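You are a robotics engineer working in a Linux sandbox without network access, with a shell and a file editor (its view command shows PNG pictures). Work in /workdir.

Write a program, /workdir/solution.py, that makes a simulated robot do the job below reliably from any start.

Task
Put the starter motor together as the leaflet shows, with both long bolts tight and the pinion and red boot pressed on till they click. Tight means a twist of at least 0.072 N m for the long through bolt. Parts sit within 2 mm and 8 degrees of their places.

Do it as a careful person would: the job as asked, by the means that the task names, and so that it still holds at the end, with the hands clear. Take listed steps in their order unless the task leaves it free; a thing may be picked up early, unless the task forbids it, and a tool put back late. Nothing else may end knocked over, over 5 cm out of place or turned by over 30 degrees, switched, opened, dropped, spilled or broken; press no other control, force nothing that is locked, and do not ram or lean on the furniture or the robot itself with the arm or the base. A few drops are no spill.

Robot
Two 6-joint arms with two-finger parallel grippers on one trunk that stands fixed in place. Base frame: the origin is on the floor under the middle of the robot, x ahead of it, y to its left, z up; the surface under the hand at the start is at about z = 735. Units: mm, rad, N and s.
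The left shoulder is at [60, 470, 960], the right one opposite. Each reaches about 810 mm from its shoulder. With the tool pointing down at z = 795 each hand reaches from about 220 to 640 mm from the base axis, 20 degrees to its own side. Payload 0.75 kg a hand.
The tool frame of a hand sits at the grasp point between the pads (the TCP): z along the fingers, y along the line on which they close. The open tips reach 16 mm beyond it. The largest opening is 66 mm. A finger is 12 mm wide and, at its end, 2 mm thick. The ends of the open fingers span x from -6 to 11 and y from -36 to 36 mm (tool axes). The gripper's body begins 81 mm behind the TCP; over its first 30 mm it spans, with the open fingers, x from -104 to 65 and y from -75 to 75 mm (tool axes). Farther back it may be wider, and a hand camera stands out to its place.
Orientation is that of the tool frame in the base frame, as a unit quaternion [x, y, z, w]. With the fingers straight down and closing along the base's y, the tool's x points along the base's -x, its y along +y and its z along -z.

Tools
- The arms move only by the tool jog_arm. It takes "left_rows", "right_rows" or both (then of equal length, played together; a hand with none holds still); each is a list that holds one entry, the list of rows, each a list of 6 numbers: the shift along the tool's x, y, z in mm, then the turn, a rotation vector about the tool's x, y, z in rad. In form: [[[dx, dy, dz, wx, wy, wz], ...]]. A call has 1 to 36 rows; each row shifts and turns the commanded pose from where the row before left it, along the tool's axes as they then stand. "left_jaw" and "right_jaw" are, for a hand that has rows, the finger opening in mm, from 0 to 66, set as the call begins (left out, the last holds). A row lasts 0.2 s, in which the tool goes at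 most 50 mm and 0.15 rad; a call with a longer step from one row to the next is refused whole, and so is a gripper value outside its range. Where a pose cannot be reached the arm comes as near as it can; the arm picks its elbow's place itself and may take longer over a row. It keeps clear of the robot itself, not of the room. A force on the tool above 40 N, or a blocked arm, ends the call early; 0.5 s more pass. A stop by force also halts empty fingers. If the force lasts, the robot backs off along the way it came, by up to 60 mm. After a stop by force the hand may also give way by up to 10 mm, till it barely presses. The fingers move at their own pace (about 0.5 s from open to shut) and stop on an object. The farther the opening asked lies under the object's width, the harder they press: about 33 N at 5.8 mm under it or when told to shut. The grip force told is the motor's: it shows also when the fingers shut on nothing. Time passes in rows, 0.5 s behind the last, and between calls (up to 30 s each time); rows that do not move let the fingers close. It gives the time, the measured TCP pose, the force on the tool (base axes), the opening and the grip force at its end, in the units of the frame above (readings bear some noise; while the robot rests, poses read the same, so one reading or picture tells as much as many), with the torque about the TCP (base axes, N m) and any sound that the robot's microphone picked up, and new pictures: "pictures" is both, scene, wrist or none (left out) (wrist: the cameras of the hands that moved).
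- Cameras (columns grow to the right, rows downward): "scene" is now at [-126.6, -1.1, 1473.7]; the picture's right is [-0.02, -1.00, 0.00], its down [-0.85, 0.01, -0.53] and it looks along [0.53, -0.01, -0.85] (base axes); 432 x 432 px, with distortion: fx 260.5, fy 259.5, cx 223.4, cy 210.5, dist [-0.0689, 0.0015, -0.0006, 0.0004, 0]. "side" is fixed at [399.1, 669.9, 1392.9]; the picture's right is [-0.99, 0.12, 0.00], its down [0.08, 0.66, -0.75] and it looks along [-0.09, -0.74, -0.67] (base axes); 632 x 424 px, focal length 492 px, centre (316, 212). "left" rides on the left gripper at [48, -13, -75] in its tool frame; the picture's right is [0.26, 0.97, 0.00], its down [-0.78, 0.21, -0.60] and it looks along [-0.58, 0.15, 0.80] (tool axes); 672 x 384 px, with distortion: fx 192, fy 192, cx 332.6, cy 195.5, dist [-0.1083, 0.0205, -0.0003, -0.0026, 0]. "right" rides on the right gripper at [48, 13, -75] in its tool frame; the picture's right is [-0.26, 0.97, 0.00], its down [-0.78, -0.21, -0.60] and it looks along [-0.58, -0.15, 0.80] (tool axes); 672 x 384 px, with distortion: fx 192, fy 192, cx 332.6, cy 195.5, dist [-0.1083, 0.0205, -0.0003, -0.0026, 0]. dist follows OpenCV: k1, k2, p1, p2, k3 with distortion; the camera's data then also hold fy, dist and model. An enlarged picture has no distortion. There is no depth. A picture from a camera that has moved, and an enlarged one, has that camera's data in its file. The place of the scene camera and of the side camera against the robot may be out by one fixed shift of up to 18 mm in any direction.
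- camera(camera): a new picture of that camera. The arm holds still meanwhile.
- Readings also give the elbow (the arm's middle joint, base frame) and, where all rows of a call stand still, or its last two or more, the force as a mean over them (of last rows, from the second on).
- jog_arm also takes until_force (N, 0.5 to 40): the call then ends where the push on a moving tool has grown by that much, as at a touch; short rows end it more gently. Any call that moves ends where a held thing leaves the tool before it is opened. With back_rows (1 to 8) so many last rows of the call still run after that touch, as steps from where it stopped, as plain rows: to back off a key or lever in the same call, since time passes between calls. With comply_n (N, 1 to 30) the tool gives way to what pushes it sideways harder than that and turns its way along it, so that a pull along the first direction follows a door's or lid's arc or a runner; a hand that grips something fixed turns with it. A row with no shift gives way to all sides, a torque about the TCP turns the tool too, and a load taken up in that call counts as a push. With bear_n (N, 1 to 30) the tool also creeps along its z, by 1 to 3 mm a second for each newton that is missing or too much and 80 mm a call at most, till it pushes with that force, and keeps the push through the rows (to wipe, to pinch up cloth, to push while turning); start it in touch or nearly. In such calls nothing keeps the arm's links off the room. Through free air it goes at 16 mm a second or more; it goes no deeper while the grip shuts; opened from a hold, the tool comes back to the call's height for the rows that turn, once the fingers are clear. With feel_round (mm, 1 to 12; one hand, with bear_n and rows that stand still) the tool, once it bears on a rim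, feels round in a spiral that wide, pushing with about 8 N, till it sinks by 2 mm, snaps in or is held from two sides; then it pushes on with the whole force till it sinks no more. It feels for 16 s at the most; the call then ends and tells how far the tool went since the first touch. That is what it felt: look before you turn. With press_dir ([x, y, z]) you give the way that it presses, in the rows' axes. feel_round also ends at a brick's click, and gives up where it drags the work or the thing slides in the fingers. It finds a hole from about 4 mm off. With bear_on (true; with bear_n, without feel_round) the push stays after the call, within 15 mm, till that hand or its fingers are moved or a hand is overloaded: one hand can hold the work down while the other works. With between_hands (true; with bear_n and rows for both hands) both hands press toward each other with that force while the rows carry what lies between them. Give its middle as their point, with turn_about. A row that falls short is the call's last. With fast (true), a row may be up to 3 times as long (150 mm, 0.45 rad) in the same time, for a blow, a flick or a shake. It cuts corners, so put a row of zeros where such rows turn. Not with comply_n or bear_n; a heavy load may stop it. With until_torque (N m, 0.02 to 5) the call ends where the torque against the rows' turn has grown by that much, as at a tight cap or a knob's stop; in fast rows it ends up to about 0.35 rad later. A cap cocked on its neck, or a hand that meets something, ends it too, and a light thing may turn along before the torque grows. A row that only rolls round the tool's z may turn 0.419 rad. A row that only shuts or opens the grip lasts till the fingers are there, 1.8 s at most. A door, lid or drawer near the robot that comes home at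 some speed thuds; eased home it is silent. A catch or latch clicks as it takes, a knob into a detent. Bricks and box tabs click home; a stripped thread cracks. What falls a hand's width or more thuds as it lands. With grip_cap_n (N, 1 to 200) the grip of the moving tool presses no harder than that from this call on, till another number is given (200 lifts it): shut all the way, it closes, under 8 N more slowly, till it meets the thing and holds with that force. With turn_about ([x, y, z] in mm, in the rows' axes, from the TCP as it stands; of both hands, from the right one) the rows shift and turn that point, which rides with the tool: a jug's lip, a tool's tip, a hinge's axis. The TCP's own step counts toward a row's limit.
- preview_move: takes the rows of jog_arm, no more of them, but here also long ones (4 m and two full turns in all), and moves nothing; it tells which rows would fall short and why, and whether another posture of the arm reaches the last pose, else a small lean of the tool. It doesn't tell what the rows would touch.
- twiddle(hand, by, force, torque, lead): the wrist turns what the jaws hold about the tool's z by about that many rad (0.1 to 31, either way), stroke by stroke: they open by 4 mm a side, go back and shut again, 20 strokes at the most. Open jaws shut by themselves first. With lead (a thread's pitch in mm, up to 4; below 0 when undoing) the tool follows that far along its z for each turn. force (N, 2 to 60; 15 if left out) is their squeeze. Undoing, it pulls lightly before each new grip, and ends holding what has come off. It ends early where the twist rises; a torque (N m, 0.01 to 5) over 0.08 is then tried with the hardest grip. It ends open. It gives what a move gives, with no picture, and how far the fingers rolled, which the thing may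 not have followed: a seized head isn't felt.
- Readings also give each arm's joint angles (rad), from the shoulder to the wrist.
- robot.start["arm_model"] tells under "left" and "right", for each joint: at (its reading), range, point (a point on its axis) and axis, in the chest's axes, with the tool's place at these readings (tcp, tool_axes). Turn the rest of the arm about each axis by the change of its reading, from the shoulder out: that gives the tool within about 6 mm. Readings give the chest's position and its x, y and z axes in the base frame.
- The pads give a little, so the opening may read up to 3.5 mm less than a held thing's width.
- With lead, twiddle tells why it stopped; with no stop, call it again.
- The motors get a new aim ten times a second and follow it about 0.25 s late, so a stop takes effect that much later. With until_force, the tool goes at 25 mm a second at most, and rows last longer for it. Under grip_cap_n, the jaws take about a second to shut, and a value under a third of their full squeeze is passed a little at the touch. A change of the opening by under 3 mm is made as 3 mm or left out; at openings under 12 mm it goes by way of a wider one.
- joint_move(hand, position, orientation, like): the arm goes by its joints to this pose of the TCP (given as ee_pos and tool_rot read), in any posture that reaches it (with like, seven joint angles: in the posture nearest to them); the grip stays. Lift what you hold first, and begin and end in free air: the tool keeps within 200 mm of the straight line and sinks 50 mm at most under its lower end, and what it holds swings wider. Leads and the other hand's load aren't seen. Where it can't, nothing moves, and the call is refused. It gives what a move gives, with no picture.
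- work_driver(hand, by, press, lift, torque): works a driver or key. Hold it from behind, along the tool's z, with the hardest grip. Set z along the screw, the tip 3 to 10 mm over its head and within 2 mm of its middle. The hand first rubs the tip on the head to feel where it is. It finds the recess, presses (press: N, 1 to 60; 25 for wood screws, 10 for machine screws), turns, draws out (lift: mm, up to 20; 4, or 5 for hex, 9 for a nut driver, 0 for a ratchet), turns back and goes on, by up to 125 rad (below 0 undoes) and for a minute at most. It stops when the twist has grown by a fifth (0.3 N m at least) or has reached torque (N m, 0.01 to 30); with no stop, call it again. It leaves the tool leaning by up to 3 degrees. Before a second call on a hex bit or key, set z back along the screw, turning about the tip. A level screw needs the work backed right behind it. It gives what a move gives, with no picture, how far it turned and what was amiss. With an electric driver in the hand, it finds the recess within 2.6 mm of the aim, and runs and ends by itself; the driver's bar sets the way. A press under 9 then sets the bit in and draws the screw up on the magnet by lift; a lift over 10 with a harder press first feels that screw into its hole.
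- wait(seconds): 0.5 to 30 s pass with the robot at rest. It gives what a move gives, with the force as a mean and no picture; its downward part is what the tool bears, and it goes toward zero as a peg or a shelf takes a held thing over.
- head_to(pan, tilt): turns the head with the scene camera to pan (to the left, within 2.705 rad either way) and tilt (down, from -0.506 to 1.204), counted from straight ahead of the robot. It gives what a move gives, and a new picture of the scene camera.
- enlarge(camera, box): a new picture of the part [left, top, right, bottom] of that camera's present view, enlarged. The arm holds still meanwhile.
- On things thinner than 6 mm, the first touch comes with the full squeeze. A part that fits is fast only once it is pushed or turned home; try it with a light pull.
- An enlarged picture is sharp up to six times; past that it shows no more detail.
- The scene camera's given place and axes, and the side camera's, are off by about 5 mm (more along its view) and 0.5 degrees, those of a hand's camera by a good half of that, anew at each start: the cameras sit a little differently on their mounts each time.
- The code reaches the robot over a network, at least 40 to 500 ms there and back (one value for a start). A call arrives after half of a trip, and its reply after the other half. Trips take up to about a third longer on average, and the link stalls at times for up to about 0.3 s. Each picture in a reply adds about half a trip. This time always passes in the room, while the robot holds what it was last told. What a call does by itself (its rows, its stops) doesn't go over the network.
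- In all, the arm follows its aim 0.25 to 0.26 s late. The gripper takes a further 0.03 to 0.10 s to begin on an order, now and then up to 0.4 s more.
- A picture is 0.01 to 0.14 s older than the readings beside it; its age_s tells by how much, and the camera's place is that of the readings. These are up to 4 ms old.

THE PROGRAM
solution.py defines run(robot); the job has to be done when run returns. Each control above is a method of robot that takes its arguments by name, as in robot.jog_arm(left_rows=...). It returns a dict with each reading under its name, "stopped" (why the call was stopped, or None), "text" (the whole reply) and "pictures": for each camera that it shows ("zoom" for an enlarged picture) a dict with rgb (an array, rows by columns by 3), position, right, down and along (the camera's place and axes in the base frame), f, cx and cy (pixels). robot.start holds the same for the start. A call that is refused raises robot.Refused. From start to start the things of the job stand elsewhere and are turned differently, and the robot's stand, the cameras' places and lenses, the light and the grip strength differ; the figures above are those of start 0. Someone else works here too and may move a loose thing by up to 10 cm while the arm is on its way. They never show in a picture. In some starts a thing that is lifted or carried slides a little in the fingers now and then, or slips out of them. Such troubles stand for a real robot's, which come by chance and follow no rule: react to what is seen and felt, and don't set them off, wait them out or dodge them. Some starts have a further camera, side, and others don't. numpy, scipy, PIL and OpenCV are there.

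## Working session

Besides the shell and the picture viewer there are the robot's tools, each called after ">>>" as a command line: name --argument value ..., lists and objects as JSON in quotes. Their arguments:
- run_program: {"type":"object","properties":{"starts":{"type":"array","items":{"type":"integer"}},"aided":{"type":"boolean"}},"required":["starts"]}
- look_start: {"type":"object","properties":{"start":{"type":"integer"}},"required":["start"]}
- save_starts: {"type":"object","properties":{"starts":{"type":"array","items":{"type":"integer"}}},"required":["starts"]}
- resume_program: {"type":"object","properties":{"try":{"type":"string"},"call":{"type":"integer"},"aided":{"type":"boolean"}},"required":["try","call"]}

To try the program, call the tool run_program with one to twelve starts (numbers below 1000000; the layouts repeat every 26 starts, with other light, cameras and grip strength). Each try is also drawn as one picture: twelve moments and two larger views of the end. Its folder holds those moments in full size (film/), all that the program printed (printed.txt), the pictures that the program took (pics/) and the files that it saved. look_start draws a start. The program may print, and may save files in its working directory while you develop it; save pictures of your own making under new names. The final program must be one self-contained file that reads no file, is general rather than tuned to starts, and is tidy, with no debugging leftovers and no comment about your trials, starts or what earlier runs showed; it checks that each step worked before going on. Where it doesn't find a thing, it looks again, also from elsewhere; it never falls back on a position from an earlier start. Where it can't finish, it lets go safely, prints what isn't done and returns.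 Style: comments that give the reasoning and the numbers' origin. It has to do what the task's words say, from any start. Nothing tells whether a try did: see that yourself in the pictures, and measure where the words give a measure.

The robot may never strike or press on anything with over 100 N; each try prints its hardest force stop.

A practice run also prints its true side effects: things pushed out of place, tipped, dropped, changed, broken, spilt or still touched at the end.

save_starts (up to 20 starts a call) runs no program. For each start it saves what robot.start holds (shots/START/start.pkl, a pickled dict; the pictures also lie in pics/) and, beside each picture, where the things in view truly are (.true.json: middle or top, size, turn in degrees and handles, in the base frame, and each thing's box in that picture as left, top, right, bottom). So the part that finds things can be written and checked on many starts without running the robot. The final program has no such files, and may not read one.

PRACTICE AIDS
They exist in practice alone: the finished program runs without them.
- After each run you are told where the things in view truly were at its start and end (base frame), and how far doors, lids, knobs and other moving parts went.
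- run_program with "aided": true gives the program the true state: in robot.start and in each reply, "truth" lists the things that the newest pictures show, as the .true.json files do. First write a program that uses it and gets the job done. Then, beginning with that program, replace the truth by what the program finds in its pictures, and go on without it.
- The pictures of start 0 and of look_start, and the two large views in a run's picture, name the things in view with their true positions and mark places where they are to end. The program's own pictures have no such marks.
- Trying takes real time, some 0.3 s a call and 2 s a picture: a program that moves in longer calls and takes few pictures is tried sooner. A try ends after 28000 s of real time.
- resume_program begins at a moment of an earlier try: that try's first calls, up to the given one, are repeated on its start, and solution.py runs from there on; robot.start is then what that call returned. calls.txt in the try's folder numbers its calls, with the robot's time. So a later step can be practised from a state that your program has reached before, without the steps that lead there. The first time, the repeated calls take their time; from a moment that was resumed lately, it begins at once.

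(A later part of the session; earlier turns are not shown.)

```bash
cd /workdir; cat src/e_arm.py src/f_parts.py
```

```text
# ---------------------------------------------------------------------------
# One arm: its kinematics, their errors, and moves that allow for joint friction
# ---------------------------------------------------------------------------

MOVING_JOINTS = [0, 1, 3, 4, 5, 6]  # the model's third joint is rigid
WAIST, SHOULDER, ELBOW, FOREARM, PITCH, ROLL = range(6)
UPPER_ARM, LOWER_ARM, HAND_LENGTH = 306.0, 300.0, 200.0  # from the arm model
STRETCH = 597.0  # shoulder to wrist: the elbow is then still bent by 20 degrees
# How far the true arm may differ from the read one: offset, sag and play of the six joints (rad;
# the makers speak of 2 to 6 degrees), a shift of the whole arm (mm), and the hand's seat (mm, rad).
ERROR_SPREAD = np.r_[0.02, 0.015, 0.015, 0.04, 0.03, 0.06, [0.01] * 6, [0.004] * 6, [15] * 3, [1] * 3, [0.005] * 3]
STIFFNESS = np.array([143, 220, 340, 62, 148, 8]) * 1e3  # of the joints, N mm per rad; from pressing on the bench


class Trouble(Exception):
    """A step did not go as it should."""


class Lost(Trouble):
    """The motor is not where it was last seen."""


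class Stopped(Trouble):
    """The robot ended a move early."""


class Arm:
    """Joint angles q are always as the motors read them. The true hand lies
    where `true_pose` puts it, once `errors` has been calibrated."""

    def __init__(self, robot, side):
        self.robot, self.side = robot, side
        model = robot.start["arm_model"][side]
        chest = pose(robot.start["chest position"], np.array(robot.start["chest axes"]).T)
        self.rest = np.array(model["at"])[MOVING_JOINTS]
        self.limits = np.array(model["range"])[MOVING_JOINTS]
        self.points = apply(chest, np.array(model["point"])[MOVING_JOINTS])
        self.axes = unit(np.array(model["axis"])[MOVING_JOINTS] @ chest[:3, :3].T)
        self.home = chest @ pose(model["tcp"], Rotation.from_matrix(np.array(model["tool_axes"]).T).as_matrix())
        self.errors = np.zeros(len(ERROR_SPREAD))
        self.drift = np.zeros(6)  # what `dead_band` has learned of this arm
        self.hold, self.clicks = None, 0
        self.take(robot.start)
        self.aim, self.aim_known = self.read, False
        self.lens = robot.start["pictures"][side]
        self.mount = self.told_mount = inv(self.read) @ camera_pose(self.lens)

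    # -- kinematics

    def forward(self, q, jacobian=False):
        R, t, axes, points = np.eye(3), np.zeros(3), [], []
        for axis, point, turn in zip(self.axes, self.points, q - self.rest):
            axes.append(R @ axis)
            points.append(R @ point + t)
            step = rot(axis * turn)
            t, R = t + R @ (point - step @ point), R @ step
        T = pose(t, R) @ self.home
        if not jacobian:
            return T
        axes, arms = np.array(axes).T, (T[:3, 3] - np.array(points)).T
        return T, np.vstack([axes[[1, 2, 0]] * arms[[2, 0, 1]] - axes[[2, 0, 1]] * arms[[1, 2, 0]], axes])

    def inverse(self, T, q):
        """The angles near q at which the model gives T; None if it is out of reach."""
        scale = np.array([1, 1, 1, HAND_LENGTH, HAND_LENGTH, HAND_LENGTH])
        q = np.array(q, float)
        for _ in range(40):
            now, J = self.forward(q, True)
            miss, J = gap(now, T) * scale, J * scale[:, None]
            if np.abs(miss).max() < 0.01:
                return q
            step = np.linalg.solve(J.T @ J + np.eye(6), J.T @ miss)
            q += step * min(1, 0.3 / np.abs(step).max())
        return None

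    def offsets(self, q, errors):
        """True minus read joint angles: a fixed part, and sag and play under the hand's weight."""
        T, J = self.forward(q, True)
        x, y = -0.5 * HAND_LENGTH * T[:2, 2]
        lever = J[2] + J[3] * y - J[4] * x
        return errors[:6] + errors[6:12] * lever / 400 + errors[12:18] * np.tanh(lever / 15)

    def true_pose(self, q, errors=None):
        e = self.errors if errors is None else errors
        return pose(e[18:21]) @ self.forward(q + self.offsets(q, e)) @ pose(e[21:24], rot(e[24:27]))

    def solve(self, T, near=None):
        """The read angles that bring the true hand to T: next to `near`, or else with the elbow up."""
        e = self.errors
        T = pose(-e[18:21]) @ T @ inv(pose(e[21:24], rot(e[24:27])))
        if near is None:
            was, new = (wrist_of(P) - self.points[SHOULDER] for P in (self.home, T))
            swing = wrap(math.atan2(new[1], new[0]) - math.atan2(was[1], was[0]))
            near = np.array([self.rest[WAIST] + swing * self.axes[WAIST, 2], 0.6, 1.4, 0, 1.0, 0])
            near[ROLL] = heading(inv(self.forward(near)) @ T) * (self.axes[ROLL] @ self.home[:3, 2])
        true = self.inverse(T, near + self.offsets(near, e))
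        if true is None:
            raise Trouble(f"the {self.side} arm cannot reach")
        return true - self.offsets(true - self.offsets(near, e), e)

    @property
    def shoulder(self):
        return self.points[SHOULDER] + self.errors[18:21]

    def strain(self, T):
        """For an array of tool poses: about 0 if easy, more near the arm's limits, inf beyond them."""
        fingers_way, reach = T[..., :3, 2], wrist_of(T) - self.shoulder
        d = np.linalg.norm(reach, axis=-1)
        slope = np.arcsin(reach[..., 2] / d) - np.arccos(
            np.clip((d * d + LOWER_ARM ** 2 - UPPER_ARM ** 2) / (2 * d * LOWER_ARM), -1, 1))
        forearm = unit(reach * [1, 1, 0]) * np.cos(slope)[..., None] + Z * np.sin(slope)[..., None]
        hinge = unit(np.cross(forearm, fingers_way))
        pitch, roll, twist = (np.arccos(np.clip((a * b).sum(-1), -1, 1)) for a, b in (
            (forearm, fingers_way), (hinge, T[..., :3, 1]), (hinge, unit(np.cross(Z, reach)))))
        # The straighter the elbow, the less exactly the hand comes to rest.
        cost = (np.maximum(d - 520, 0) / 25) ** 2 + (np.maximum(np.abs(pitch - 1.1) - 0.5, 0) / 0.15) ** 2
        # The wrist locks up when straight, and the hand meets the forearm when bent far.
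        able = (d < STRETCH) & (d > 260) & (pitch > 0.3) & (pitch < 1.8) & (roll < 2.75) & (twist < 1.5)
        return np.where(able, cost + (roll / 2) ** 4 + twist ** 2, np.inf)

    def within_reach(self, T):
        """T, drawn toward the shoulder as far as it has to be."""
        reach = wrist_of(T) - self.shoulder
        excess = np.linalg.norm(reach[:2]) - math.sqrt(max(STRETCH ** 2 - reach[2] ** 2, 0))
        return pose(-unit(reach * [1, 1, 0]) * max(excess, 0)) @ T

    # -- readings and pictures

    def take(self, reply):
        def get(name):
            return np.array(reply[f"{self.side}_{name}"], float)

        self.reply = reply
        self.clicks += any(sound in str(reply.get("heard")) for sound in ("snap", "click"))
        self.read = pose(get("ee_pos"), Rotation.from_quat(get("tool_rot")).as_matrix())
        # Angles and orientation are good to 0.7 mrad, the position to 0.05 mm: weigh them so.
        angles = get("joint angles")[MOVING_JOINTS]
        T, J = self.forward(angles, True)
        weight = np.repeat([7e-4 / 0.05, 1], 3) ** 2
        self.q = angles + np.linalg.solve(J.T * weight @ J + np.eye(6), J.T * weight @ gap(T, self.read))
        self.force, self.width, self.squeeze = get("contact_force"), float(get("grip_width")), float(get("grip_force"))
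        return reply

    @property
    def tool(self):
        return self.true_pose(self.q)

    @property
    def rolled(self):
        """How far the wrist is rolled about the tool's z."""
        return self.q[ROLL] * np.sign(self.axes[ROLL] @ self.home[:3, 2])

    def view_of(self, picture):
        q = self.inverse(camera_pose(picture) @ inv(self.told_mount), self.q)
        self.q = self.q if q is None else q
        view = View(picture, self.tool @ self.mount)
        view.q, view.tool, view.near = self.q, self.tool, [(fingers(self.width), self.tool)]
        return view

    def look(self, points):
        """A picture, enlarged to just hold these points."""
        frame = zoom_frame(View(self.lens, self.tool @ self.mount), points)
        return self.view_of(self.robot.enlarge(camera=self.side, box=frame)["pictures"]["zoom"])

    # -- moves

    def play(self, commands, jaw=None, **options):
        """Command these joint angles, one row each."""
        if jaw is not None:
            options[f"{self.side}_jaw"] = float(np.clip(jaw, 0, 66))
        rows = []
        for q in commands:
            start = self.aim
            whole = gap(start, self.forward(q))
            parts = max(1, math.ceil(np.linalg.norm(whole[:3]) / 49), math.ceil(np.linalg.norm(whole[3:]) / 0.148))
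            for k in range(parts):
                step = inv(self.aim) @ nudge(start, whole * (k + 1) / parts)
                # The robot reads rows to 0.1 mm and 0.1 mrad; its aim is the sum of what it read.
                shift, turn = step[:3, 3].round(1), rotvec(step[:3, :3]).round(4)
                self.aim = self.aim @ pose(shift, rot(turn))
                rows.append([*shift.tolist(), *turn.tolist()])
        self.send(rows, **options)

    def send(self, rows, **options):
        for first in range(0, len(rows), 36):
            try:
                self.take(self.robot.jog_arm(**{f"{self.side}_rows": [rows[first:first + 36]]}, **options))
            except self.robot.Refused as refusal:
                self.lose_aim()
                raise Trouble(f"a move was refused: {refusal}")
            if self.reply["stopped"] or "out of reach" in self.reply["text"]:
                self.lose_aim()
                raise Stopped(f"the {self.side} arm stopped: {self.reply['stopped'] or 'out of reach'}")

    def lose_aim(self):
        """The robot has set the aim itself, to about where the hand is."""
        self.aim, self.aim_known = self.read, False

    def find_aim(self):
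        """Only joint_move sets the aim outright: send it to where the hand already is."""
        if not self.aim_known:
            aim = self.forward(self.q + self.dead_band(self.q)[0])
            place, turn = aim[:3, 3].round(1), Rotation.from_matrix(aim[:3, :3]).as_quat().round(4)
            try:
                self.take(self.robot.joint_move(hand=self.side, position=place.tolist(), orientation=turn.tolist()))
            except self.robot.Refused:
                return
            self.aim, self.aim_known = pose(place, Rotation.from_quat(turn).as_matrix()), True

    def dead_band(self, q):
        """A joint stays put while its command lies within `friction` of its angle plus `sag`.
        The figures (mrad) come from moving each joint to and fro at several reaches."""
        T, J = self.forward(q, True)
        reach = np.linalg.norm((T[:3, 3] - 150 * T[:3, 2] - self.points[SHOULDER])[:2])
        sag = np.array([0, 2.9 - 0.059 * reach, -4.7, 0, -1.3, 0]) + [0, 0, 0, 0.03, 0.035, 0] * J[2]
        friction = np.array([2.3, 7 + 0.0272 * reach, 6, 2.1, 4, 2.4])
        return sag / 1000 + self.drift, friction / 1000

    def follow(self, angles, free=True, **options):
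        """Take the joints through these angles, each command leading its joint by the
        friction. The last row takes the lead off again, or the joints would creep on."""
        self.find_aim()
        start, last, way, commands = self.q, self.q, np.zeros(6), []
        for q in angles:
            moves = np.abs(q - last) > 6e-4
            way, last = np.where(moves, np.sign(q - last), way), np.where(moves, q, last)
            sag, friction = self.dead_band(q)
            commands.append(q + sag + way * friction)
        self.play(commands + commands[-1:] * 2 + [angles[-1] + sag], **options)
        if free:
            slid = np.abs(self.q - start) > 0.012
            self.drift = np.clip(self.drift + 0.15 * slid * np.clip(angles[-1] - self.q, -0.005, 0.005), -0.01, 0.01)

    def line(self, T, start=None, pace=12.0):
        """Joint angles along the straight way to T."""
        q = self.q if start is None else start
        begin = self.true_pose(q)
        whole, angles = gap(begin, T), []
        for share in eased(max(np.linalg.norm(whole[:3]) / pace, np.linalg.norm(whole[3:]) / 0.08)):
            q = self.solve(nudge(begin, whole * share), q)
            angles.append(q)
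        return angles

    def sweep(self, start, end):
        """Joint angles along the even turn of all joints from start to end."""
        way = np.linalg.norm(self.forward(end)[:3, 3] - self.forward(start)[:3, 3])
        return [start + (end - start) * share for share in eased(max(way / 32, np.abs(end - start).max() / 0.1))]

    def go(self, T, pace=12.0, **options):
        self.follow(self.line(T, pace=pace), **options)

    def bear(self, push, rows=3):
        """Press straight down from where the hand is. Each joint's command is set off by what
        the push will bend it, so the hand stays put; friction takes up some 7 N of the push."""
        self.find_aim()
        lever = self.forward(self.q, True)[1][2]
        self.play([self.q + self.dead_band(self.q)[0] - lever * push / STIFFNESS] * rows)

    def roll(self, angle, pace=0.41, **options):
        """Turn the hand about its own axis, all else at rest."""
        count = max(math.ceil(abs(angle) / pace), 1)
        step = round(angle / count, 4)
        self.aim = self.aim @ spin(step * count)
        self.send([[0, 0, 0, 0, 0, step]] * count, **options)

    def set_jaw(self, opening, rows=3, **options):
        self.send([[0] * 6] * rows, **{f"{self.side}_jaw": opening}, **options)

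    def settle(self, T, point, across, along, tries):
        """Bring a point of the hand to where it lies for the tool pose T. Each call lands
        about 0.45 mm off at random, so it may take a few; the demands ease off as they go."""
        for ease in np.linspace(1, 1.6, tries):
            miss = (apply(T, point) - apply(self.tool, point)) / ease
            if math.hypot(*miss[:2]) < across and abs(miss[2]) < along and np.abs(gap(self.tool, T)[3:]).max() < DEG * ease:
                return
            self.go(T)


def wrist_of(T):
    return T[..., :3, 3] - HAND_LENGTH * T[..., :3, 2]


def eased(steps):
    """Shares of a way of so many full steps, starting and ending gently."""
    if steps < 0.6:
        return np.ones(1)
    n = math.ceil(steps) + 2
    speed = np.minimum(np.minimum(np.arange(n) + 1, n - np.arange(n) - 0.4), 2.5)
    return np.cumsum(speed) / speed.sum()


def zoom_frame(view, points):
    """The box in the camera's whole field that holds the points, in the field's own shape."""
    pixels = view.project(points)
    size = np.array([view.width, view.height])
    low, high = np.clip(pixels.min(0), 0, size), np.clip(pixels.max(0), 0, size)
    half = size * np.clip(((high - low) / size).max(), 1 / 6, 1) / 2
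    middle = np.clip((low + high) / 2, half, size - half)
    return [int(round(v)) for v in (*(middle - half), *(middle + half))]


CUBE_DIRECTIONS = unit([d for d in itertools.product((-1, 0, 1), repeat=3) if any(d)])


def ball(centre, radius):
    """Points that stand for a ball, to frame a picture with."""
    return np.asarray(centre) + radius * CUBE_DIRECTIONS


# ---------------------------------------------------------------------------
# The parts, measured on enlarged pictures. Each model stands on z = 0 the way
# up that it goes into the motor, whose axis is the bracket's z.
# ---------------------------------------------------------------------------

class Kind:
    """solids: the shape. paints: its colours, the most telling first. grips: (point between the
    fingertips, width, direction in which the fingers close or None for any). fold: how many
    turns about z look alike (0: any)."""

    def __init__(self, name, solids, paints, grips=(), fold=0):
        self.name, self.solids, self.paints, self.grips, self.fold = name, solids, paints, grips, fold
        self.cloud = surface(solids)
        self.height = self.cloud[:, 2].max()
        self.radius = np.hypot(self.cloud[:, 0], self.cloud[:, 1]).max()
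        self.middle = Z * self.height / 2
        self.outline = self.cloud[ConvexHull(self.cloud).vertices]
        self.size = max(self.radius, self.height / 2)
        self.topples = self.height > self.radius


def standing_poses(kind):
    return [spin(yaw * DEG) for yaw in (np.arange(0, 360 / kind.fold, 14) if kind.fold else [0])]


def rest_poses(kind):
    """The turns in which a kind can rest on a flat top."""
    poses = standing_poses(kind)
    if kind.topples:
        if kind is not HOUSING:  # which is alike at both ends
            poses += [pose(axes=rot(X * math.pi)) @ R for R in poses]
        poses += [spin(yaw * DEG) @ pose(axes=rot(Y * 90 * DEG)) @ spin(roll * DEG)
                  for yaw in range(0, 360, 18 if kind.size < 30 else 9) for roll in ((0, 90) if kind.fold == 2 else (0,))]
    return poses


def turned(outline, angle):
    return np.array(outline) @ rot(Z * angle)[:2, :2].T


def only_lines(hull, wanted):
    hull.lines, hull.creases = [line for line in hull.lines if wanted(line)], []
    return hull


# Colours against the board's wood, which takes out the light: log of red over green,
# of green over blue, and of brightness; then how far hue and brightness vary with shading.
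WOOD, BENCH = (0, 0, -0.1, 0.08, 0.45), (-0.34, -0.43, -0.4, 0.08, 0.45)
PAPER, SILVER, STEEL = (-0.16, -0.27, 0.45, 0.08, 0.25), (-0.16, -0.27, 0.1, 0.06, 0.5), (-0.16, -0.27, -0.5, 0.07, 0.6)
BLACK, BROWN, COPPER = (-0.1, -0.2, -1.3, 0.2, 0.35), (0.2, -0.08, -0.3, 0.07, 0.4), (0.45, 0.1, -0.2, 0.15, 0.5)
RED, ORANGE = (0.75, -0.22, -0.4, 0.2, 0.5), (0.6, -0.03, -0.3, 0.17, 0.5)
BRASS, DARK_BRASS = (0.03, 0.36, -0.1, 0.12, 0.4), (0.3, 0.8, -0.8, 0.25, 0.6)

EAR = 34.0  # from the motor's axis to each bolt, along the bracket's y
STUD = -40.0  # the terminal stud, along the bracket's x
BOX = 14.7  # the middle of each brush box, along the holder's y

BRACKET = Kind("end bracket", [
    Lathe([(4.4, 0, 0), (30, 0, 0), (30, 10.1), (25.1, 10.1, 0), (25.1, 16.6), (24.2, 17.4), (23.05, 17.4),
           (23.05, 6.8, 0), (13.7, 6.8, 0), (13.7, 12), (11.85, 12), (11.3, 11.3), (11.3, 7.5, 0), (4.95, 7.5),
           (4.4, 6.8)]),
    Lathe([(0, 6.8, 0), (6.95, 6.8), (6.95, 10.1), (3, 10.1, 0), (3, 21.5, 0), (2, 22.5), (0, 22.5, 0)], (STUD, 0)),
    only_lines(prism([(25, -17.9), (44.1, -30), (52, -27.9), (52, 27.9), (44.1, 30), (25, 17.9)], 0, 6.45),
               lambda line: line[:, 0].max() > 26 and line[:, 2].max() > 1),
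    box(-48, -26, -8, 8, 0, 6.8, False),
    *(Lathe([(2.4, 0, 0), (6.83, 0, 0), (6.83, 10.5), (4.25, 10.5), (2.4, 8.7)], (0, y)) for y in (-EAR, EAR)),
    *(Lathe([(0, 6.8, 0), (1.97, 6.8, 0), (1.97, 17.2, 0), (1.13, 18.5), (0, 18.5, 0)], (x, 0)) for x in (-18, 18)),
    *(circle(3.27, 6.45, (44.1, y)) for y in (-20, 20))],
    [SILVER], [((0, 0, 12.5), 50.2, None)], fold=1)

BEARING = Kind("bearing", [
    Lathe([(3.97, 0, 0), (10.91, 0), (10.91, 5.95), (10.41, 6.95), (9.27, 6.95), (6.04, 6.95), (4.66, 6.95), (3.97, 6.2)])],
    [RED, SILVER], [((0, 0, 4.1), 22, None)])

HOLDER = Kind("brush holder", [
    Lathe([(11.43, 0), (22.32, 0), (22.32, 2.17), (11.43, 2.17)]),
    *(circle(2.37, 2.17, (x, 0)) for x in (-18, 18)),
    # Each box has a back, a sill, two sides and two lips.
    *(box(-6.37, 6.37, s * y0, s * y1, z0, z1) for s in (-1, 1)
      for y0, y1, z0, z1 in ((20.07, 21.21, 2.17, 9.06), (9.58, 12.09, 2, 2.22))),
    *(box(k * x0, k * 7.6, s * y0, s * y1, 2.17, 9.06) for s in (-1, 1) for k in (-1, 1)
      for x0, y0, y1 in ((6.37, 9.3, 20.53), (5.23, 8.53, 9.3)))],
    [DARK_BRASS, BROWN],
    [((0, 0, 5.5), 42.4, 90 * DEG), ((0, BOX, 5.5), 15.2, 0), ((0, -BOX, 5.5), 15.2, 0)], fold=2)

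BRUSH = Kind("brush", [
    Hull([(x * (5.97 - chamfer), y * (4.88 - chamfer), z) for x in (-1, 1) for y in (-1, 1)
          for chamfer, z in ((1.15, 0), (0, 1.85), (0, 12.2))]),
    Lathe([(0, 12.2, 0), (1.59, 12.2, 0), (1.59, 12.84), (0, 12.84, 0)])],
    [BLACK, STEEL], [((0, 0, 8), 12, 0), ((0, 0, 8), 9.8, 90 * DEG)], fold=2)

ARMATURE = Kind("armature", [
    Lathe([(0, 0, 0), (3, 0, 0), (3.82, 0.85), (3.82, 13.5, 0), (8.15, 14.9), (8.15, 25, 0), (15.1, 27.4, 0),
           (15.1, 30, 0), (17.37, 30), (17.37, 54.5), (15.1, 54.5, 0), (15.1, 57.9), (6, 60.7), (6, 64.2),
           (3.82, 64.2, 0), (3.82, 87.5), (3.05, 87.5, 0), (3.05, 98.6, 0), (2, 99.8), (0, 99.8, 0)])],
    [COPPER, STEEL], [((0, 0, 41), 35, None)])

RING = Kind("seal ring", [
    Lathe([(26.3, 0, 0), (27.9, 0, 0), (28.59, 0.8), (28.59, 2.1), (27.9, 2.9, 0), (26.3, 2.9, 0), (25.6, 2.1),
           (25.6, 0.8)])],
    # Squeezed from outside it gives and slips out, so it is taken by its wall.
    [ORANGE], [((27.1 * math.cos(a), 27.1 * math.sin(a), 0.9), 3, a) for a in np.arange(0, 360, 20) * DEG])

HOUSING = Kind("housing", [
    Lathe([(25.56, 0, 0), (27.15, 0), (27.15, 56), (25.56, 56), (25.56, 42.4, 0), (20.12, 42.4), (18.77, 40.9, 0),
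           (18.77, 15.1, 0), (20.12, 13.6, 0), (25.56, 13.6, 0)])],
    [BLACK], [((0, 0, 40), 54.3, None)])

SHIM = Kind("shim", [Lathe([(4.36, 0, 0), (8.99, 0, 0), (8.99, 1.6), (4.36, 1.6)])],
            [BRASS], [((0, 0, -0.8), 18, None)])

COVER = Kind("nose cover", [
    Lathe([(4.22, 0, 0), (24.1, 0, 0), (24.1, 4.72, 0), (28.44, 4.72), (28.44, 9.25), (12.26, 9.25, 0), (12.26, 21.4),
           (11.66, 22.1), (4.92, 22.1), (4.22, 21.4)]),
    *(Lathe([(2.61, 4.22, 0), (6.91, 4.22), (6.91, 9.9), (3.07, 9.9), (2.61, 9.45)], (0, y)) for y in (-34.15, 34.15))],
    [SILVER], [((0, 0, 12.5), 24.5, None)], fold=2)

BOLT = Kind("through bolt", [
    Lathe([(0, 0, 0), (1.9, 0, 0), (2.54, 0.6), (2.54, 69.8, 0), (4.47, 69.8), (4.47, 72.84), (3.63, 74), (2.86, 74),
           (0, 71, 0)])],
    [SILVER], [((0, 0, 69), 8.9, None)])

PINION = Kind("pinion", [
    Lathe([(3.24, 0, 0), (8.83, 0, 0), (8.83, 10.17, 0), (5.77, 10.17), (5.77, 13.22), (3.94, 13.22), (3.24, 12.6)]),
    *(only_lines(prism(turned([(8.62, -1.99), (10.92, -1.29), (10.92, 1.29), (8.62, 1.99)], k * 40 * DEG), 0, 10.17),
                 lambda line: np.hypot(line[:, 0], line[:, 1]).max() > 10) for k in range(9))],
    [STEEL], [((0, 0, 4), 21.5, None)], fold=9)

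BOOT = Kind("boot", [
    Lathe([(0, 12, 0), (3.36, 12, 0), (3.36, 0.97), (4.51, 0), (7.48, 0), (7.48, 12.72), (6.65, 15, 0), (5.2, 16.8, 0),
           (3.26, 18), (0, 18, 0)])],
    [RED], [((0, 0, 7), 15, None)])

# The parts board, with its top at z = 0: the bolts' block, the armature's stand and the ring's rails.
BOARD_SIZE = 145, 300  # half its depth and width
BOARD = box(-BOARD_SIZE[0], BOARD_SIZE[0], -BOARD_SIZE[1], BOARD_SIZE[1], -10, 0)
FIXTURES = [box(89, 111, -266, -194, 0, 50), box(86, 118, 104, 136, 0, 16),
            box(-58, -2, 239, 243, 0, 8), box(-58, -2, 267, 271, 0, 8)]
BOARD_THICKNESS = 10.0
# Where the board's rails and holes can hold a part's foot.
RESTS = {BEARING: [(-30, 100, 8)], HOLDER: [(-30, 175, 8)], RING: [(-30, 255, 8)], SHIM: [(-30, -95, 8)],
         ARMATURE: [(102, 120, 4)], BOLT: [(100, -205, 0), (100, -255, 0)]}
# The leaflet is an A3 sheet that leans back by 25 degrees; the middle of its foot is the origin.
LEAFLET = Hull([(x, y, z) for x, z in ((-1, 0), (193, 0), (115, 270)) for y in (-215, 215)], False)
```

```bash
cd /workdir; cat src/g_room.py src/h_calibrate.py src/i_find.py
```

```text
# ---------------------------------------------------------------------------
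# What lies where, and ways for a hand that keep clear of it
# ---------------------------------------------------------------------------

BENCH_Z = 735.0  # the height given for the work surface; the arms are calibrated to it
BOARD_Z = BENCH_Z + BOARD_THICKNESS
PLATFORM = box(-400, 205, -700, 700, 700, 812, False)  # the robot's own base plate
FAR = 30.0  # clearances beyond this are not told apart


class Part:
    def __init__(self, kind):
        self.kind = kind
        self.T = None  # its pose, as last seen
        self.in_motor = None  # its pose in the bracket's frame, once it is fitted

    @property
    def body(self):
        return self.kind.solids, self.T

    @property
    def centre(self):
        return apply(self.T, self.kind.middle)


class Room:
    def __init__(self):
        self.parts = []
        self.board = None
        self.walls = [PLATFORM]
        self.fixture_cloud = surface(FIXTURES, 3.5)
        self.clutter = np.zeros((0, 3))

    def cloud(self, without=()):
        """Points on everything that stands on the bench."""
        clouds = [apply(p.T, p.kind.cloud) for p in self.parts if p.T is not None and p not in without]
        if self.board is not None:
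            clouds.append(apply(self.board, self.fixture_cloud))
        return np.vstack([self.clutter] + clouds)

    def bodies(self, without=(), near=None):
        """What can hide something near this point."""
        return [(FIXTURES, self.board)] + [p.body for p in self.parts if p.T is not None and p not in without
                                           and np.linalg.norm((p.centre - near)[:2]) < 90]

    def floor(self, points):
        """The height of board or bench under each point."""
        local = apply(inv(self.board), points) * [1, 1, 0] - Z
        return np.where(BOARD.distance(local.reshape(-1, 3)) < 0, BOARD_Z, BENCH_Z)

    def on_rest(self, kind, T):
        foot = apply(inv(self.board), T[:3, 3])
        return T[2, 2] > 0.95 and any(np.abs(foot - rest).max() < 7 and abs(foot[2] - rest[2]) < 3.5
                                      for rest in RESTS.get(kind, ()))

    def lay(self, kind, R, view, pixel):
        """The pose, turned as R, of a thing that rests with its middle on this line of sight."""
        T = pose(view.at_height(pixel, BOARD_Z + kind.size / 2)[0]) @ R @ pose(-kind.middle)
        for _ in range(3):
            points = apply(T, kind.outline)
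            middle = apply(T, kind.middle)
            T = pose(view.at_height(pixel, middle[2] - (points[:, 2] - self.floor(points)).min())[0] - middle) @ T
        return T

    def lies(self, kind, view, pixel):
        """All the ways in which a kind can rest on this line of sight."""
        turns = rest_poses(kind)
        x, y, _ = apply(inv(self.board), view.at_height(pixel, BOARD_Z + kind.size / 2)[0])
        # On the board's edge it may have tipped outward, onto the bench.
        for beyond, outward in ((abs(x) - BOARD_SIZE[0], X * np.sign(x)), (abs(y) - BOARD_SIZE[1], Y * np.sign(y))):
            if abs(beyond) < kind.radius + 8:
                hinge = np.cross(Z, self.board[:3, :3] @ outward)
                turns += [pose(axes=rot(hinge * tilt * DEG)) @ R for tilt in (18, 38) for R in standing_poses(kind)]
        return [self.lay(kind, R, view, pixel) for R in turns]

    def headroom(self, points):
        """The least distance of the points from bench, board and walls."""
        least = min(points[:, 2].min() - BENCH_Z, *(wall.distance(points).min() for wall in self.walls))
        if self.board is not None:
            least = min(least, BOARD.distance(apply(inv(self.board), points)).min())
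        return least

    def clearance(self, T, hulls, cloud):
        """The least distance of these solids, carried by the tool at T, from the room and the cloud."""
        least = min(FAR, self.headroom(apply(T, np.vstack([hull.corners for hull in hulls]))))
        local = apply(inv(T), cloud[np.abs(cloud[:, :2] - T[:2, 3]).max(1) < 220])
        for hull in hulls:
            close = local[local[:, 2] < hull.corners[:, 2].max() + least]
            close = close[((close > hull.corners.min(0) - least) & (close < hull.corners.max(0) + least)).all(1)]
            if len(close):
                least = min(least, hull.distance(close).min())
        return least

    def travel(self, arm, T, margin=14.0, jaw=None):
        """Go to T by the lowest way that keeps the margin: up, across and down."""
        hulls = fingers(max(arm.width, jaw or 0)) + PALM + ([arm.hold.hull] if arm.hold else [])
        cloud = self.cloud()
        if jaw and jaw > arm.width + 2 and self.clearance(arm.tool, fingers(jaw), cloud) < 4:
            self.lift_clear(arm, jaw)
        start = arm.tool
        ends = [self.clearance(P, hulls, cloud) for P in (start, T)]

        def clear(angles, least):
            return all(self.clearance(arm.true_pose(q), hulls, cloud) >= least for q in angles)

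        for rise in (0, 15, 30, 50, 75, 100, 130, 170, 220):
            level = min(start[2, 3], T[2, 3]) + rise
            high = [arm.within_reach(up(level - P[2, 3]) @ P) if level > P[2, 3] + 1 else P for P in (start, T)]
            rising = [] if high[0] is start else arm.line(high[0], pace=22)
            across = arm.sweep(rising[-1] if rising else arm.q, arm.solve(high[1]))
            between = [(a + b) / 2 for a, b in zip(across, across[1:])]
            if clear(across + between, min(margin, *(end + rise / 2 - 1 for end in ends))):
                sinking = [] if high[1] is T else arm.line(T, across[-1], pace=22)
                if clear(rising, min(ends[0], margin) - 2) and clear(sinking, min(ends[1], margin) - 2):
                    return arm.follow(rising + across + sinking, jaw=jaw)
        raise Trouble(f"no clear way for the {arm.side} arm")

    def lift_clear(self, arm, jaw=0):
        """Straight up, till the fingers and what they hold are free of everything, also when opened to `jaw`."""
        hulls, cloud = fingers(max(arm.width, jaw)) + ([arm.hold.hull] if arm.hold else []), self.cloud()
        rise = next((h for h in range(18, 120, 6) if self.clearance(up(h) @ arm.tool, hulls, cloud) > 7), 120)
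        arm.go(arm.within_reach(up(rise) @ arm.tool))

    def viewpoints(self, arm, point, distance, yaws, tilts, roll=0.0, margin=20.0):
        """Tool poses that point the fingers at a place from this far off, the easiest first."""
        away = point - arm.shoulder
        poses = np.array([pose(point, hand_axes(math.atan2(away[1], away[0]) + yaw * DEG, tilt * DEG, roll * DEG))
                          @ pose((-12, 0, -TIP - distance)) for yaw in yaws for tilt in tilts])
        cost = arm.strain(poses) + [(yaw - yaws[0]) ** 2 / 900 + (tilt - tilts[0]) ** 2 / 100
                                    for yaw in yaws for tilt in tilts]
        cloud = self.cloud()
        for i in np.argsort(cost):
            if np.isfinite(cost[i]) and self.clearance(poses[i], fingers(66) + PALM, cloud) >= margin:
                yield cost[i], poses[i]

    def park(self, arm):
        """Off to its own side, out of the other arm's way and the head camera's sight."""
        place = arm.points[SHOULDER] + [260, 40 * np.sign(arm.shoulder[1]), 0]
        if np.linalg.norm(arm.tool[:3, 3] - place) > 40:
            self.travel(arm, pose(place, hand_axes(-0.3 * np.sign(arm.shoulder[1]), 0)), margin=25, jaw=None if arm.hold else 66)


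# ---------------------------------------------------------------------------
# Calibration: each hand's camera on its own fingertips, each arm on the bracket
# ---------------------------------------------------------------------------

def calibrate_mount(arm):
    """Find where the camera sits on the hand. The fingertips are one rigid model per opening,
    so each picture is fitted as if the camera had been moved to put its finger at opening 0."""
    pictures = []
    for opening in (66, 24):
        arm.set_jaw(opening)
        for side in (-1, 1):
            frame = zoom_frame(View(arm.lens, arm.mount), ball([4, side * (arm.width / 2 + 2), 6], 15))
            picture = arm.robot.enlarge(camera=arm.side, box=frame)["pictures"]["zoom"]
            pictures.append((picture, side, arm.width))
    arm.set_jaw(66)
    return fit_mount(arm, pictures)


def fit_mount(arm, pictures):
    best = None
    for depth in (-5, 0, 5):
        # Each fingertip's apparent place gives a line on which the camera lies.
        A, b, shares = np.eye(3) / 5 ** 2, arm.told_mount[:3, 3] / 5 ** 2, []
        for picture, side, opening in pictures:
            view, tip = View(picture, arm.told_mount), [fingers(opening)[0 if side < 0 else 3]]
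            T = pose(unit(np.array([TIP_MIDDLE, 0, TIP]) - view.eye) * depth)
            T, _ = slide_to_edges(tip, T, view, 7)
            T, share, _, cover = fit_edges(tip, T, [view], [3, 3, 3, 1e-4, 1e-4, 1e-4], start=5.5)
            weight = np.linalg.inv(cover[:3, :3] + 0.1 ** 2 * np.eye(3)) * (share > 0.3)
            A, b = A + weight, b + weight @ (view.eye - T[:3, 3])
            shares.append(share)
        if best is None or np.mean(shares) > best[0]:
            best = np.mean(shares), np.linalg.solve(A, b)
    arm.mount = pose(best[1], arm.told_mount[:3, :3])
    return best[0]


def fit_errors(arm, sights, target):
    """The arm's errors that best explain where its camera saw the target from each posture."""
    def misfit(x):
        errors = x * ERROR_SPREAD
        # The model leaves about 0.3 mm and 3 mrad unexplained.
        return np.r_[np.ravel([gap(target, arm.true_pose(q, errors) @ arm.mount @ seen) / np.repeat([0.3, 0.003], 3)
                               for q, seen in sights]), x]

    result = least_squares(misfit, arm.errors / ERROR_SPREAD, loss="soft_l1", f_scale=2.0, max_nfev=12)
    arm.errors = result.x * ERROR_SPREAD
    return np.abs(result.fun[:-len(ERROR_SPREAD)]).max()


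# Yaw, tilt and roll of the hand (degrees): wide apart, so that they tell the joints' errors apart.
CALIBRATION_VIEWS = [(0, 15, 0), (0, 35, 0), (-50, 20, -15), (-60, 0, 15), (60, 0, -15), (50, 25, 15), (0, 0, 0)]


def calibrate(arm, room, bracket):
    """Before this the hand may be 30 mm off, so the first looks are from well above. Returns whether it worked."""
    sights = []
    for yaw, tilt, roll in CALIBRATION_VIEWS:
        rough = len(sights) < 2
        spots = (spot for distance in ((130, 160) if rough else (70, 100, 130)) for spot in room.viewpoints(
            arm, bracket.centre, distance, [yaw, yaw / 2], range(tilt, 55, 5), roll, FAR if rough else 20))
        _, spot = next(spots, (None, None))
        if spot is None:
            continue
        room.travel(arm, spot, margin=FAR if rough else 20)
        if arm.mount is arm.told_mount:
            calibrate_mount(arm)
        doubt = 45 if not sights else 12
        view = arm.look(ball(bracket.centre, 48 + doubt / 2))
        guesses = [bracket.T @ spin(a * DEG) for a in ((-8, -4, 0, 4, 8) if rough else (0,))]
        T, share, *_ = match(BRACKET.solids, guesses, view, doubt, [20, 20, 20, 0.1, 0.1, 0.1], room.bodies([bracket], bracket.centre))
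        if share > 0.35:
            sights.append((view.q, inv(view.T) @ T))
            fit_errors(arm, sights, bracket.T)
    return len(sights) >= 4


# ---------------------------------------------------------------------------
# Finding things: colour proposes places, the models' edges decide
# ---------------------------------------------------------------------------

# The stretch of bench that the arms can work on (x, y), and the pixels per mm of its map.
MAP_NEAR, MAP_FAR, MAP_SIDE, MAP_SCALE = 200.0, 720.0, 500.0, 1.5


def overview(robot, camera, whole):
    """Enlargements of all that a camera shows of the bench, joined into one view that looks
    straight down from the camera's place. whole: the camera's full view, with its true pose."""
    grid = np.stack(np.meshgrid(np.arange(MAP_NEAR + 30, MAP_FAR, 10), np.arange(-450, 451, 10), BOARD_Z), -1)
    grid = grid[whole.shows(grid, 2) & (np.linalg.norm(grid - whole.eye, axis=-1) < 2 * (whole.eye[2] - BOARD_Z))]
    pixels, field = whole.project(grid), np.array([whole.width, whole.height])
    size = np.ceil(field / np.clip(MAP_SCALE / whole.scale(grid.mean(0)), 1, 6))
    low, high = pixels.min(0), np.maximum(pixels.max(0) - size, pixels.min(0))
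    steps = [np.linspace(a, b, math.ceil((b - a) / (0.92 * s)) + 1) for a, b, s in zip(low, high, size)]
    tiles = []
    for corner in itertools.product(*steps):
        corner = np.minimum(corner, field - size).round()
        if ((pixels > corner) & (pixels < corner + size)).all(1).any():
            frame = [int(v) for v in (*corner, *(corner + size))]
            tiles.append(View(robot.enlarge(camera=camera, box=frame)["pictures"]["zoom"], whole.T))
    return join(tiles)


def join(tiles):
    eye = tiles[0].eye
    size = round(2 * MAP_SIDE * MAP_SCALE), round((MAP_FAR - MAP_NEAR) * MAP_SCALE)
    view = View({"rgb": np.zeros((size[1], size[0], 3), np.uint8), "f": MAP_SCALE * (eye[2] - BOARD_Z),
                 "cx": (MAP_SIDE - eye[1]) * MAP_SCALE, "cy": (MAP_FAR - eye[0]) * MAP_SCALE}, pose(eye, np.c_[-Y, -X, -Z]))
    total, weights = np.zeros(view.rgb.shape, np.float32), np.zeros(view.rgb.shape[:2], np.float32)
    for tile in tiles:
        H = tile.matrix @ tile.T[:3, :3].T @ view.T[:3, :3] @ np.linalg.inv(view.matrix)
        # Each tile fades toward its border, so that its own exposure leaves no edge.
        fade = np.outer(*(np.minimum(np.arange(n), np.arange(n)[::-1]) for n in tile.rgb.shape[:2])).astype(np.float32)
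        rgb, fade = (cv2.warpPerspective(image, H, size, flags=cv2.INTER_LINEAR | cv2.WARP_INVERSE_MAP)
                     for image in (tile.rgb, fade))
        total, weights = total + rgb * fade[..., None], weights + fade
    view.rgb, view.covered = (total / (weights[..., None] + 1e-6)).astype(np.uint8), weights > 0
    return view


class Survey:
    """A joined view, read in colour."""

    def __init__(self, view):
        self.view = view
        log = np.log(cv2.GaussianBlur(view.rgb.astype(np.float32), (0, 0), 0.8) + 8)
        self.tints = np.dstack([log[..., 0] - log[..., 1], log[..., 1] - log[..., 2], log.mean(2)])
        # The board is the one large thing of a warm, pale colour; it sets the white balance.
        warm = (np.abs(self.tints[..., 0] - 0.17) < 0.15) & (np.abs(self.tints[..., 1] - 0.28) < 0.17) & view.covered
        self.tints -= np.median(self.tints[largest_patch(warm, 12)], axis=0)
        self.wood = largest_patch(self.likeness([WOOD]) > 0.3, 12)
        white = self.likeness([PAPER]) > 0.2
        self.paper = white & largest_patch(grown(white, 3), 10) & ~grown(self.wood, 3)
        self.strange = (self.likeness([WOOD, BENCH]) < 0.02) & view.covered & ~self.paper
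        self.taken = ~view.covered

    def likeness(self, paints):
        return np.max([np.exp(-0.5 * (((self.tints - np.float32(p[:3])) / np.float32([p[3], p[3], p[4]])) ** 2).sum(2))
                       for p in paints], axis=0)

    def places(self, mask, z):
        """Where the lines of sight through these pixels reach the height z."""
        return self.view.at_height(np.argwhere(mask)[:, ::-1], z)

    def take(self, body, margin):
        self.taken |= grown(self.view.mask(body), margin * MAP_SCALE)

    def board(self, known=None):
        """The board's pose, from its outline and its fixtures."""
        T = known
        if T is None:
            corners = cv2.boxPoints(cv2.minAreaRect(self.places(self.wood, BOARD_Z)[:, :2].astype(np.float32)))
            # The robot's base may hide the near side: go by the far one.
            left, right = sorted(sorted(corners, key=lambda c: c[0])[2:], key=lambda c: -c[1])
            T = pose([*(left + right) / 2, BOARD_Z]) @ spin(math.atan2(*((right - left) * [1, -1]))) @ pose(-145 * X)
        solids = [BOARD] + FIXTURES
        T, _ = slide_to_edges(solids, T, self.view, 15)
        return fit_edges(solids, T, [self.view], [20, 20, 15, 0.004, 0.004, 0.05], [([PLATFORM], np.eye(4))], 12)

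    def leaflet(self):
        """The pose of the leaflet's foot: the straight line at which white begins most sharply."""
        points = self.places(self.paper, BENCH_Z)[::3]
        best = 0.25 * 420 * 4 * MAP_SCALE ** 2 / 3, None  # at least a quarter of its width has to show
        for yaw in np.arange(-40, 40, 0.5) * DEG if len(points) else ():
            depth, across, _ = (points @ rot(Z * yaw)).T
            step = np.convolve(np.bincount(depth.clip(0).astype(int)), [1] * 4 + [-1] * 4)[3:]
            if step.max() > best[0]:
                foot = across[np.abs(depth - step.argmax()) < 12]
                best = step.max(), spin(yaw) @ pose([step.argmax(), np.percentile(foot, [2, 98]).mean(), BENCH_Z])
        return best[1]

    def peaks(self, kind, room):
        """The pixels round which there is the most of this kind's first colour, on nothing too bulky to be it."""
        bulky = opened(self.strange & ~self.taken, (1.2 * kind.radius + 4) * MAP_SCALE)
        likeness = self.likeness(kind.paints[:1]) * ~self.taken * ~grown(bulky, 3)
        likeness = cv2.resize(likeness, None, fx=1 / 3, fy=1 / 3, interpolation=cv2.INTER_AREA)
        sigma = 0.75 * kind.radius * MAP_SCALE / 3
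        blobs = cv2.GaussianBlur(likeness, (0, 0), sigma) - cv2.GaussianBlur(likeness, (0, 0), 2 * sigma)
        found = np.argwhere((blobs == cv2.dilate(blobs, np.ones((7, 7)))) & (blobs > 0.01))
        pixels = found[np.argsort(-blobs[tuple(found.T)]), ::-1] * 3 + 1
        # The leaflet shows the same parts.
        points = self.view.at_height(pixels, BOARD_Z + 0.6 * kind.height)
        return pixels[np.min([wall.distance(points) for wall in room.walls], axis=0) > 0][:8]

    def candidates(self, kind, room):
        """Poses at which this kind may lie, with their scores, the best first."""
        view, fixtures, spread = self.view, [(FIXTURES, room.board)], [8, 8, 0.5, 0.1, 0.1, 0.2]
        likeness, found = self.likeness(kind.paints) * ~self.taken, []

        def rate(T, share, favour):
            inside = view.mask((kind.solids, T), fixtures)
            if (inside & ~self.taken).sum() > 0.3 * inside.sum():
                rim = grown(inside, 6) & ~grown(inside, 3)
                plain = 1 - 0.7 * (self.strange & ~self.taken)[rim].mean()
                found.append((favour * (share - CHANCE) * plain * math.sqrt(likeness[inside].mean()), share, T))

        # One view can't tell a thing on its rest from one lying flat behind it: the rest goes first.
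        for foot in RESTS.get(kind, ()):
            guesses = [room.board @ pose(foot) @ R for R in standing_poses(kind)]
            rate(*match(kind.solids, guesses, view, 4, spread, fixtures, 1, 4)[:2], 1.3)
        for pixel in self.peaks(kind, room):
            fit = match(kind.solids, room.lies(kind, view, pixel), view, 4 + 0.3 * kind.size, spread, fixtures, 3, 5.5)
            rate(room.lay(kind, pose(axes=fit.T[:3, :3]), view, view.project(apply(fit.T, kind.middle))), fit.share, 1)
        return sorted(found, key=lambda f: -f[0])

    def clutter(self):
        """Points that stand for whatever else lies about. One view gives no height, so each
        thing is taken to be as high as it is wide, anywhere along the line of sight."""
        strange = self.strange & ~self.taken
        depth = cv2.distanceTransform(strange.astype(np.uint8), cv2.DIST_L2, 3) / MAP_SCALE
        height = 1.7 * cv2.dilate(np.minimum(depth, 25), np.ones((31, 31))) * grown(depth > 4, 4 * MAP_SCALE)
        sparse = np.zeros_like(strange)
        sparse[::8, ::8] = True
        return np.vstack([self.places(sparse & (height > h), BOARD_Z + h) for h in range(0, 45, 6)])


def recognise(kind, T, view, room, others, doubt):
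    """How a part lies, from a close view of it: each way that it can rest is tried on a
    reduced picture, and the best few on the sharp one."""
    middle = apply(T, kind.middle)
    coarse = view.reduced(min(1, 20 / (kind.radius * view.scale(middle))))
    if room.on_rest(kind, T):
        guesses, spread = [T @ R for R in standing_poses(kind)], [8, 8, 2, 0.02, 0.02, 0.3]
    else:
        guesses, spread = [T] + room.lies(kind, view, view.project(middle)), [8, 8, 6, 0.1, 0.1, 0.3]
    slid = sorted((slide_to_edges(kind.solids, G, coarse, doubt, others) for G in guesses), key=lambda s: -s[1])
    fits = sorted((fit_edges(kind.solids, G, [coarse], spread, others, 4) for G, _ in slid[:10]), key=lambda f: -f.evidence)
    best = max((fit_edges(kind.solids, fit.T, [view], spread, others, 5.5) for fit in fits[:5]), key=lambda f: f.evidence)
    # One view tells a tilt poorly: a part that fits about as well lying level does lie level.
    level = fit_edges(kind.solids, levelled(kind, best.T), [view], [3, 3, 3, 0.006, 0.006, 0.1], others, 4)
    return level if level.evidence > 0.9 * best.evidence else best


def levelled(kind, T):
    """T, turned about the part's middle so that its axis is upright or level, whichever is nearer."""
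    axes = T[:3, :3]
    if abs(axes[2, 2]) > 0.7 or kind.fold == 2:
        highest = axes[:, np.abs(axes[2]).argmax()]
        turn = align(highest, Z * np.sign(highest[2]))
    else:
        turn = align(axes[:, 2], unit(axes[:, 2] * [1, 1, 0]))
    return pose(apply(T, kind.middle), turn @ axes) @ pose(-kind.middle)


def grown(mask, pixels):
    return cv2.distanceTransform((~mask).astype(np.uint8), cv2.DIST_L2, 5) <= pixels


def opened(mask, pixels):
    """The mask without all that is thinner than twice this."""
    return grown(~grown(~mask, pixels), pixels)


def largest_patch(mask, pixels):
    count, labels, stats, _ = cv2.connectedComponentsWithStats(opened(mask, pixels).astype(np.uint8))
    return labels == 1 + stats[1:, cv2.CC_STAT_AREA].argmax() if count > 1 else np.zeros_like(mask)
```

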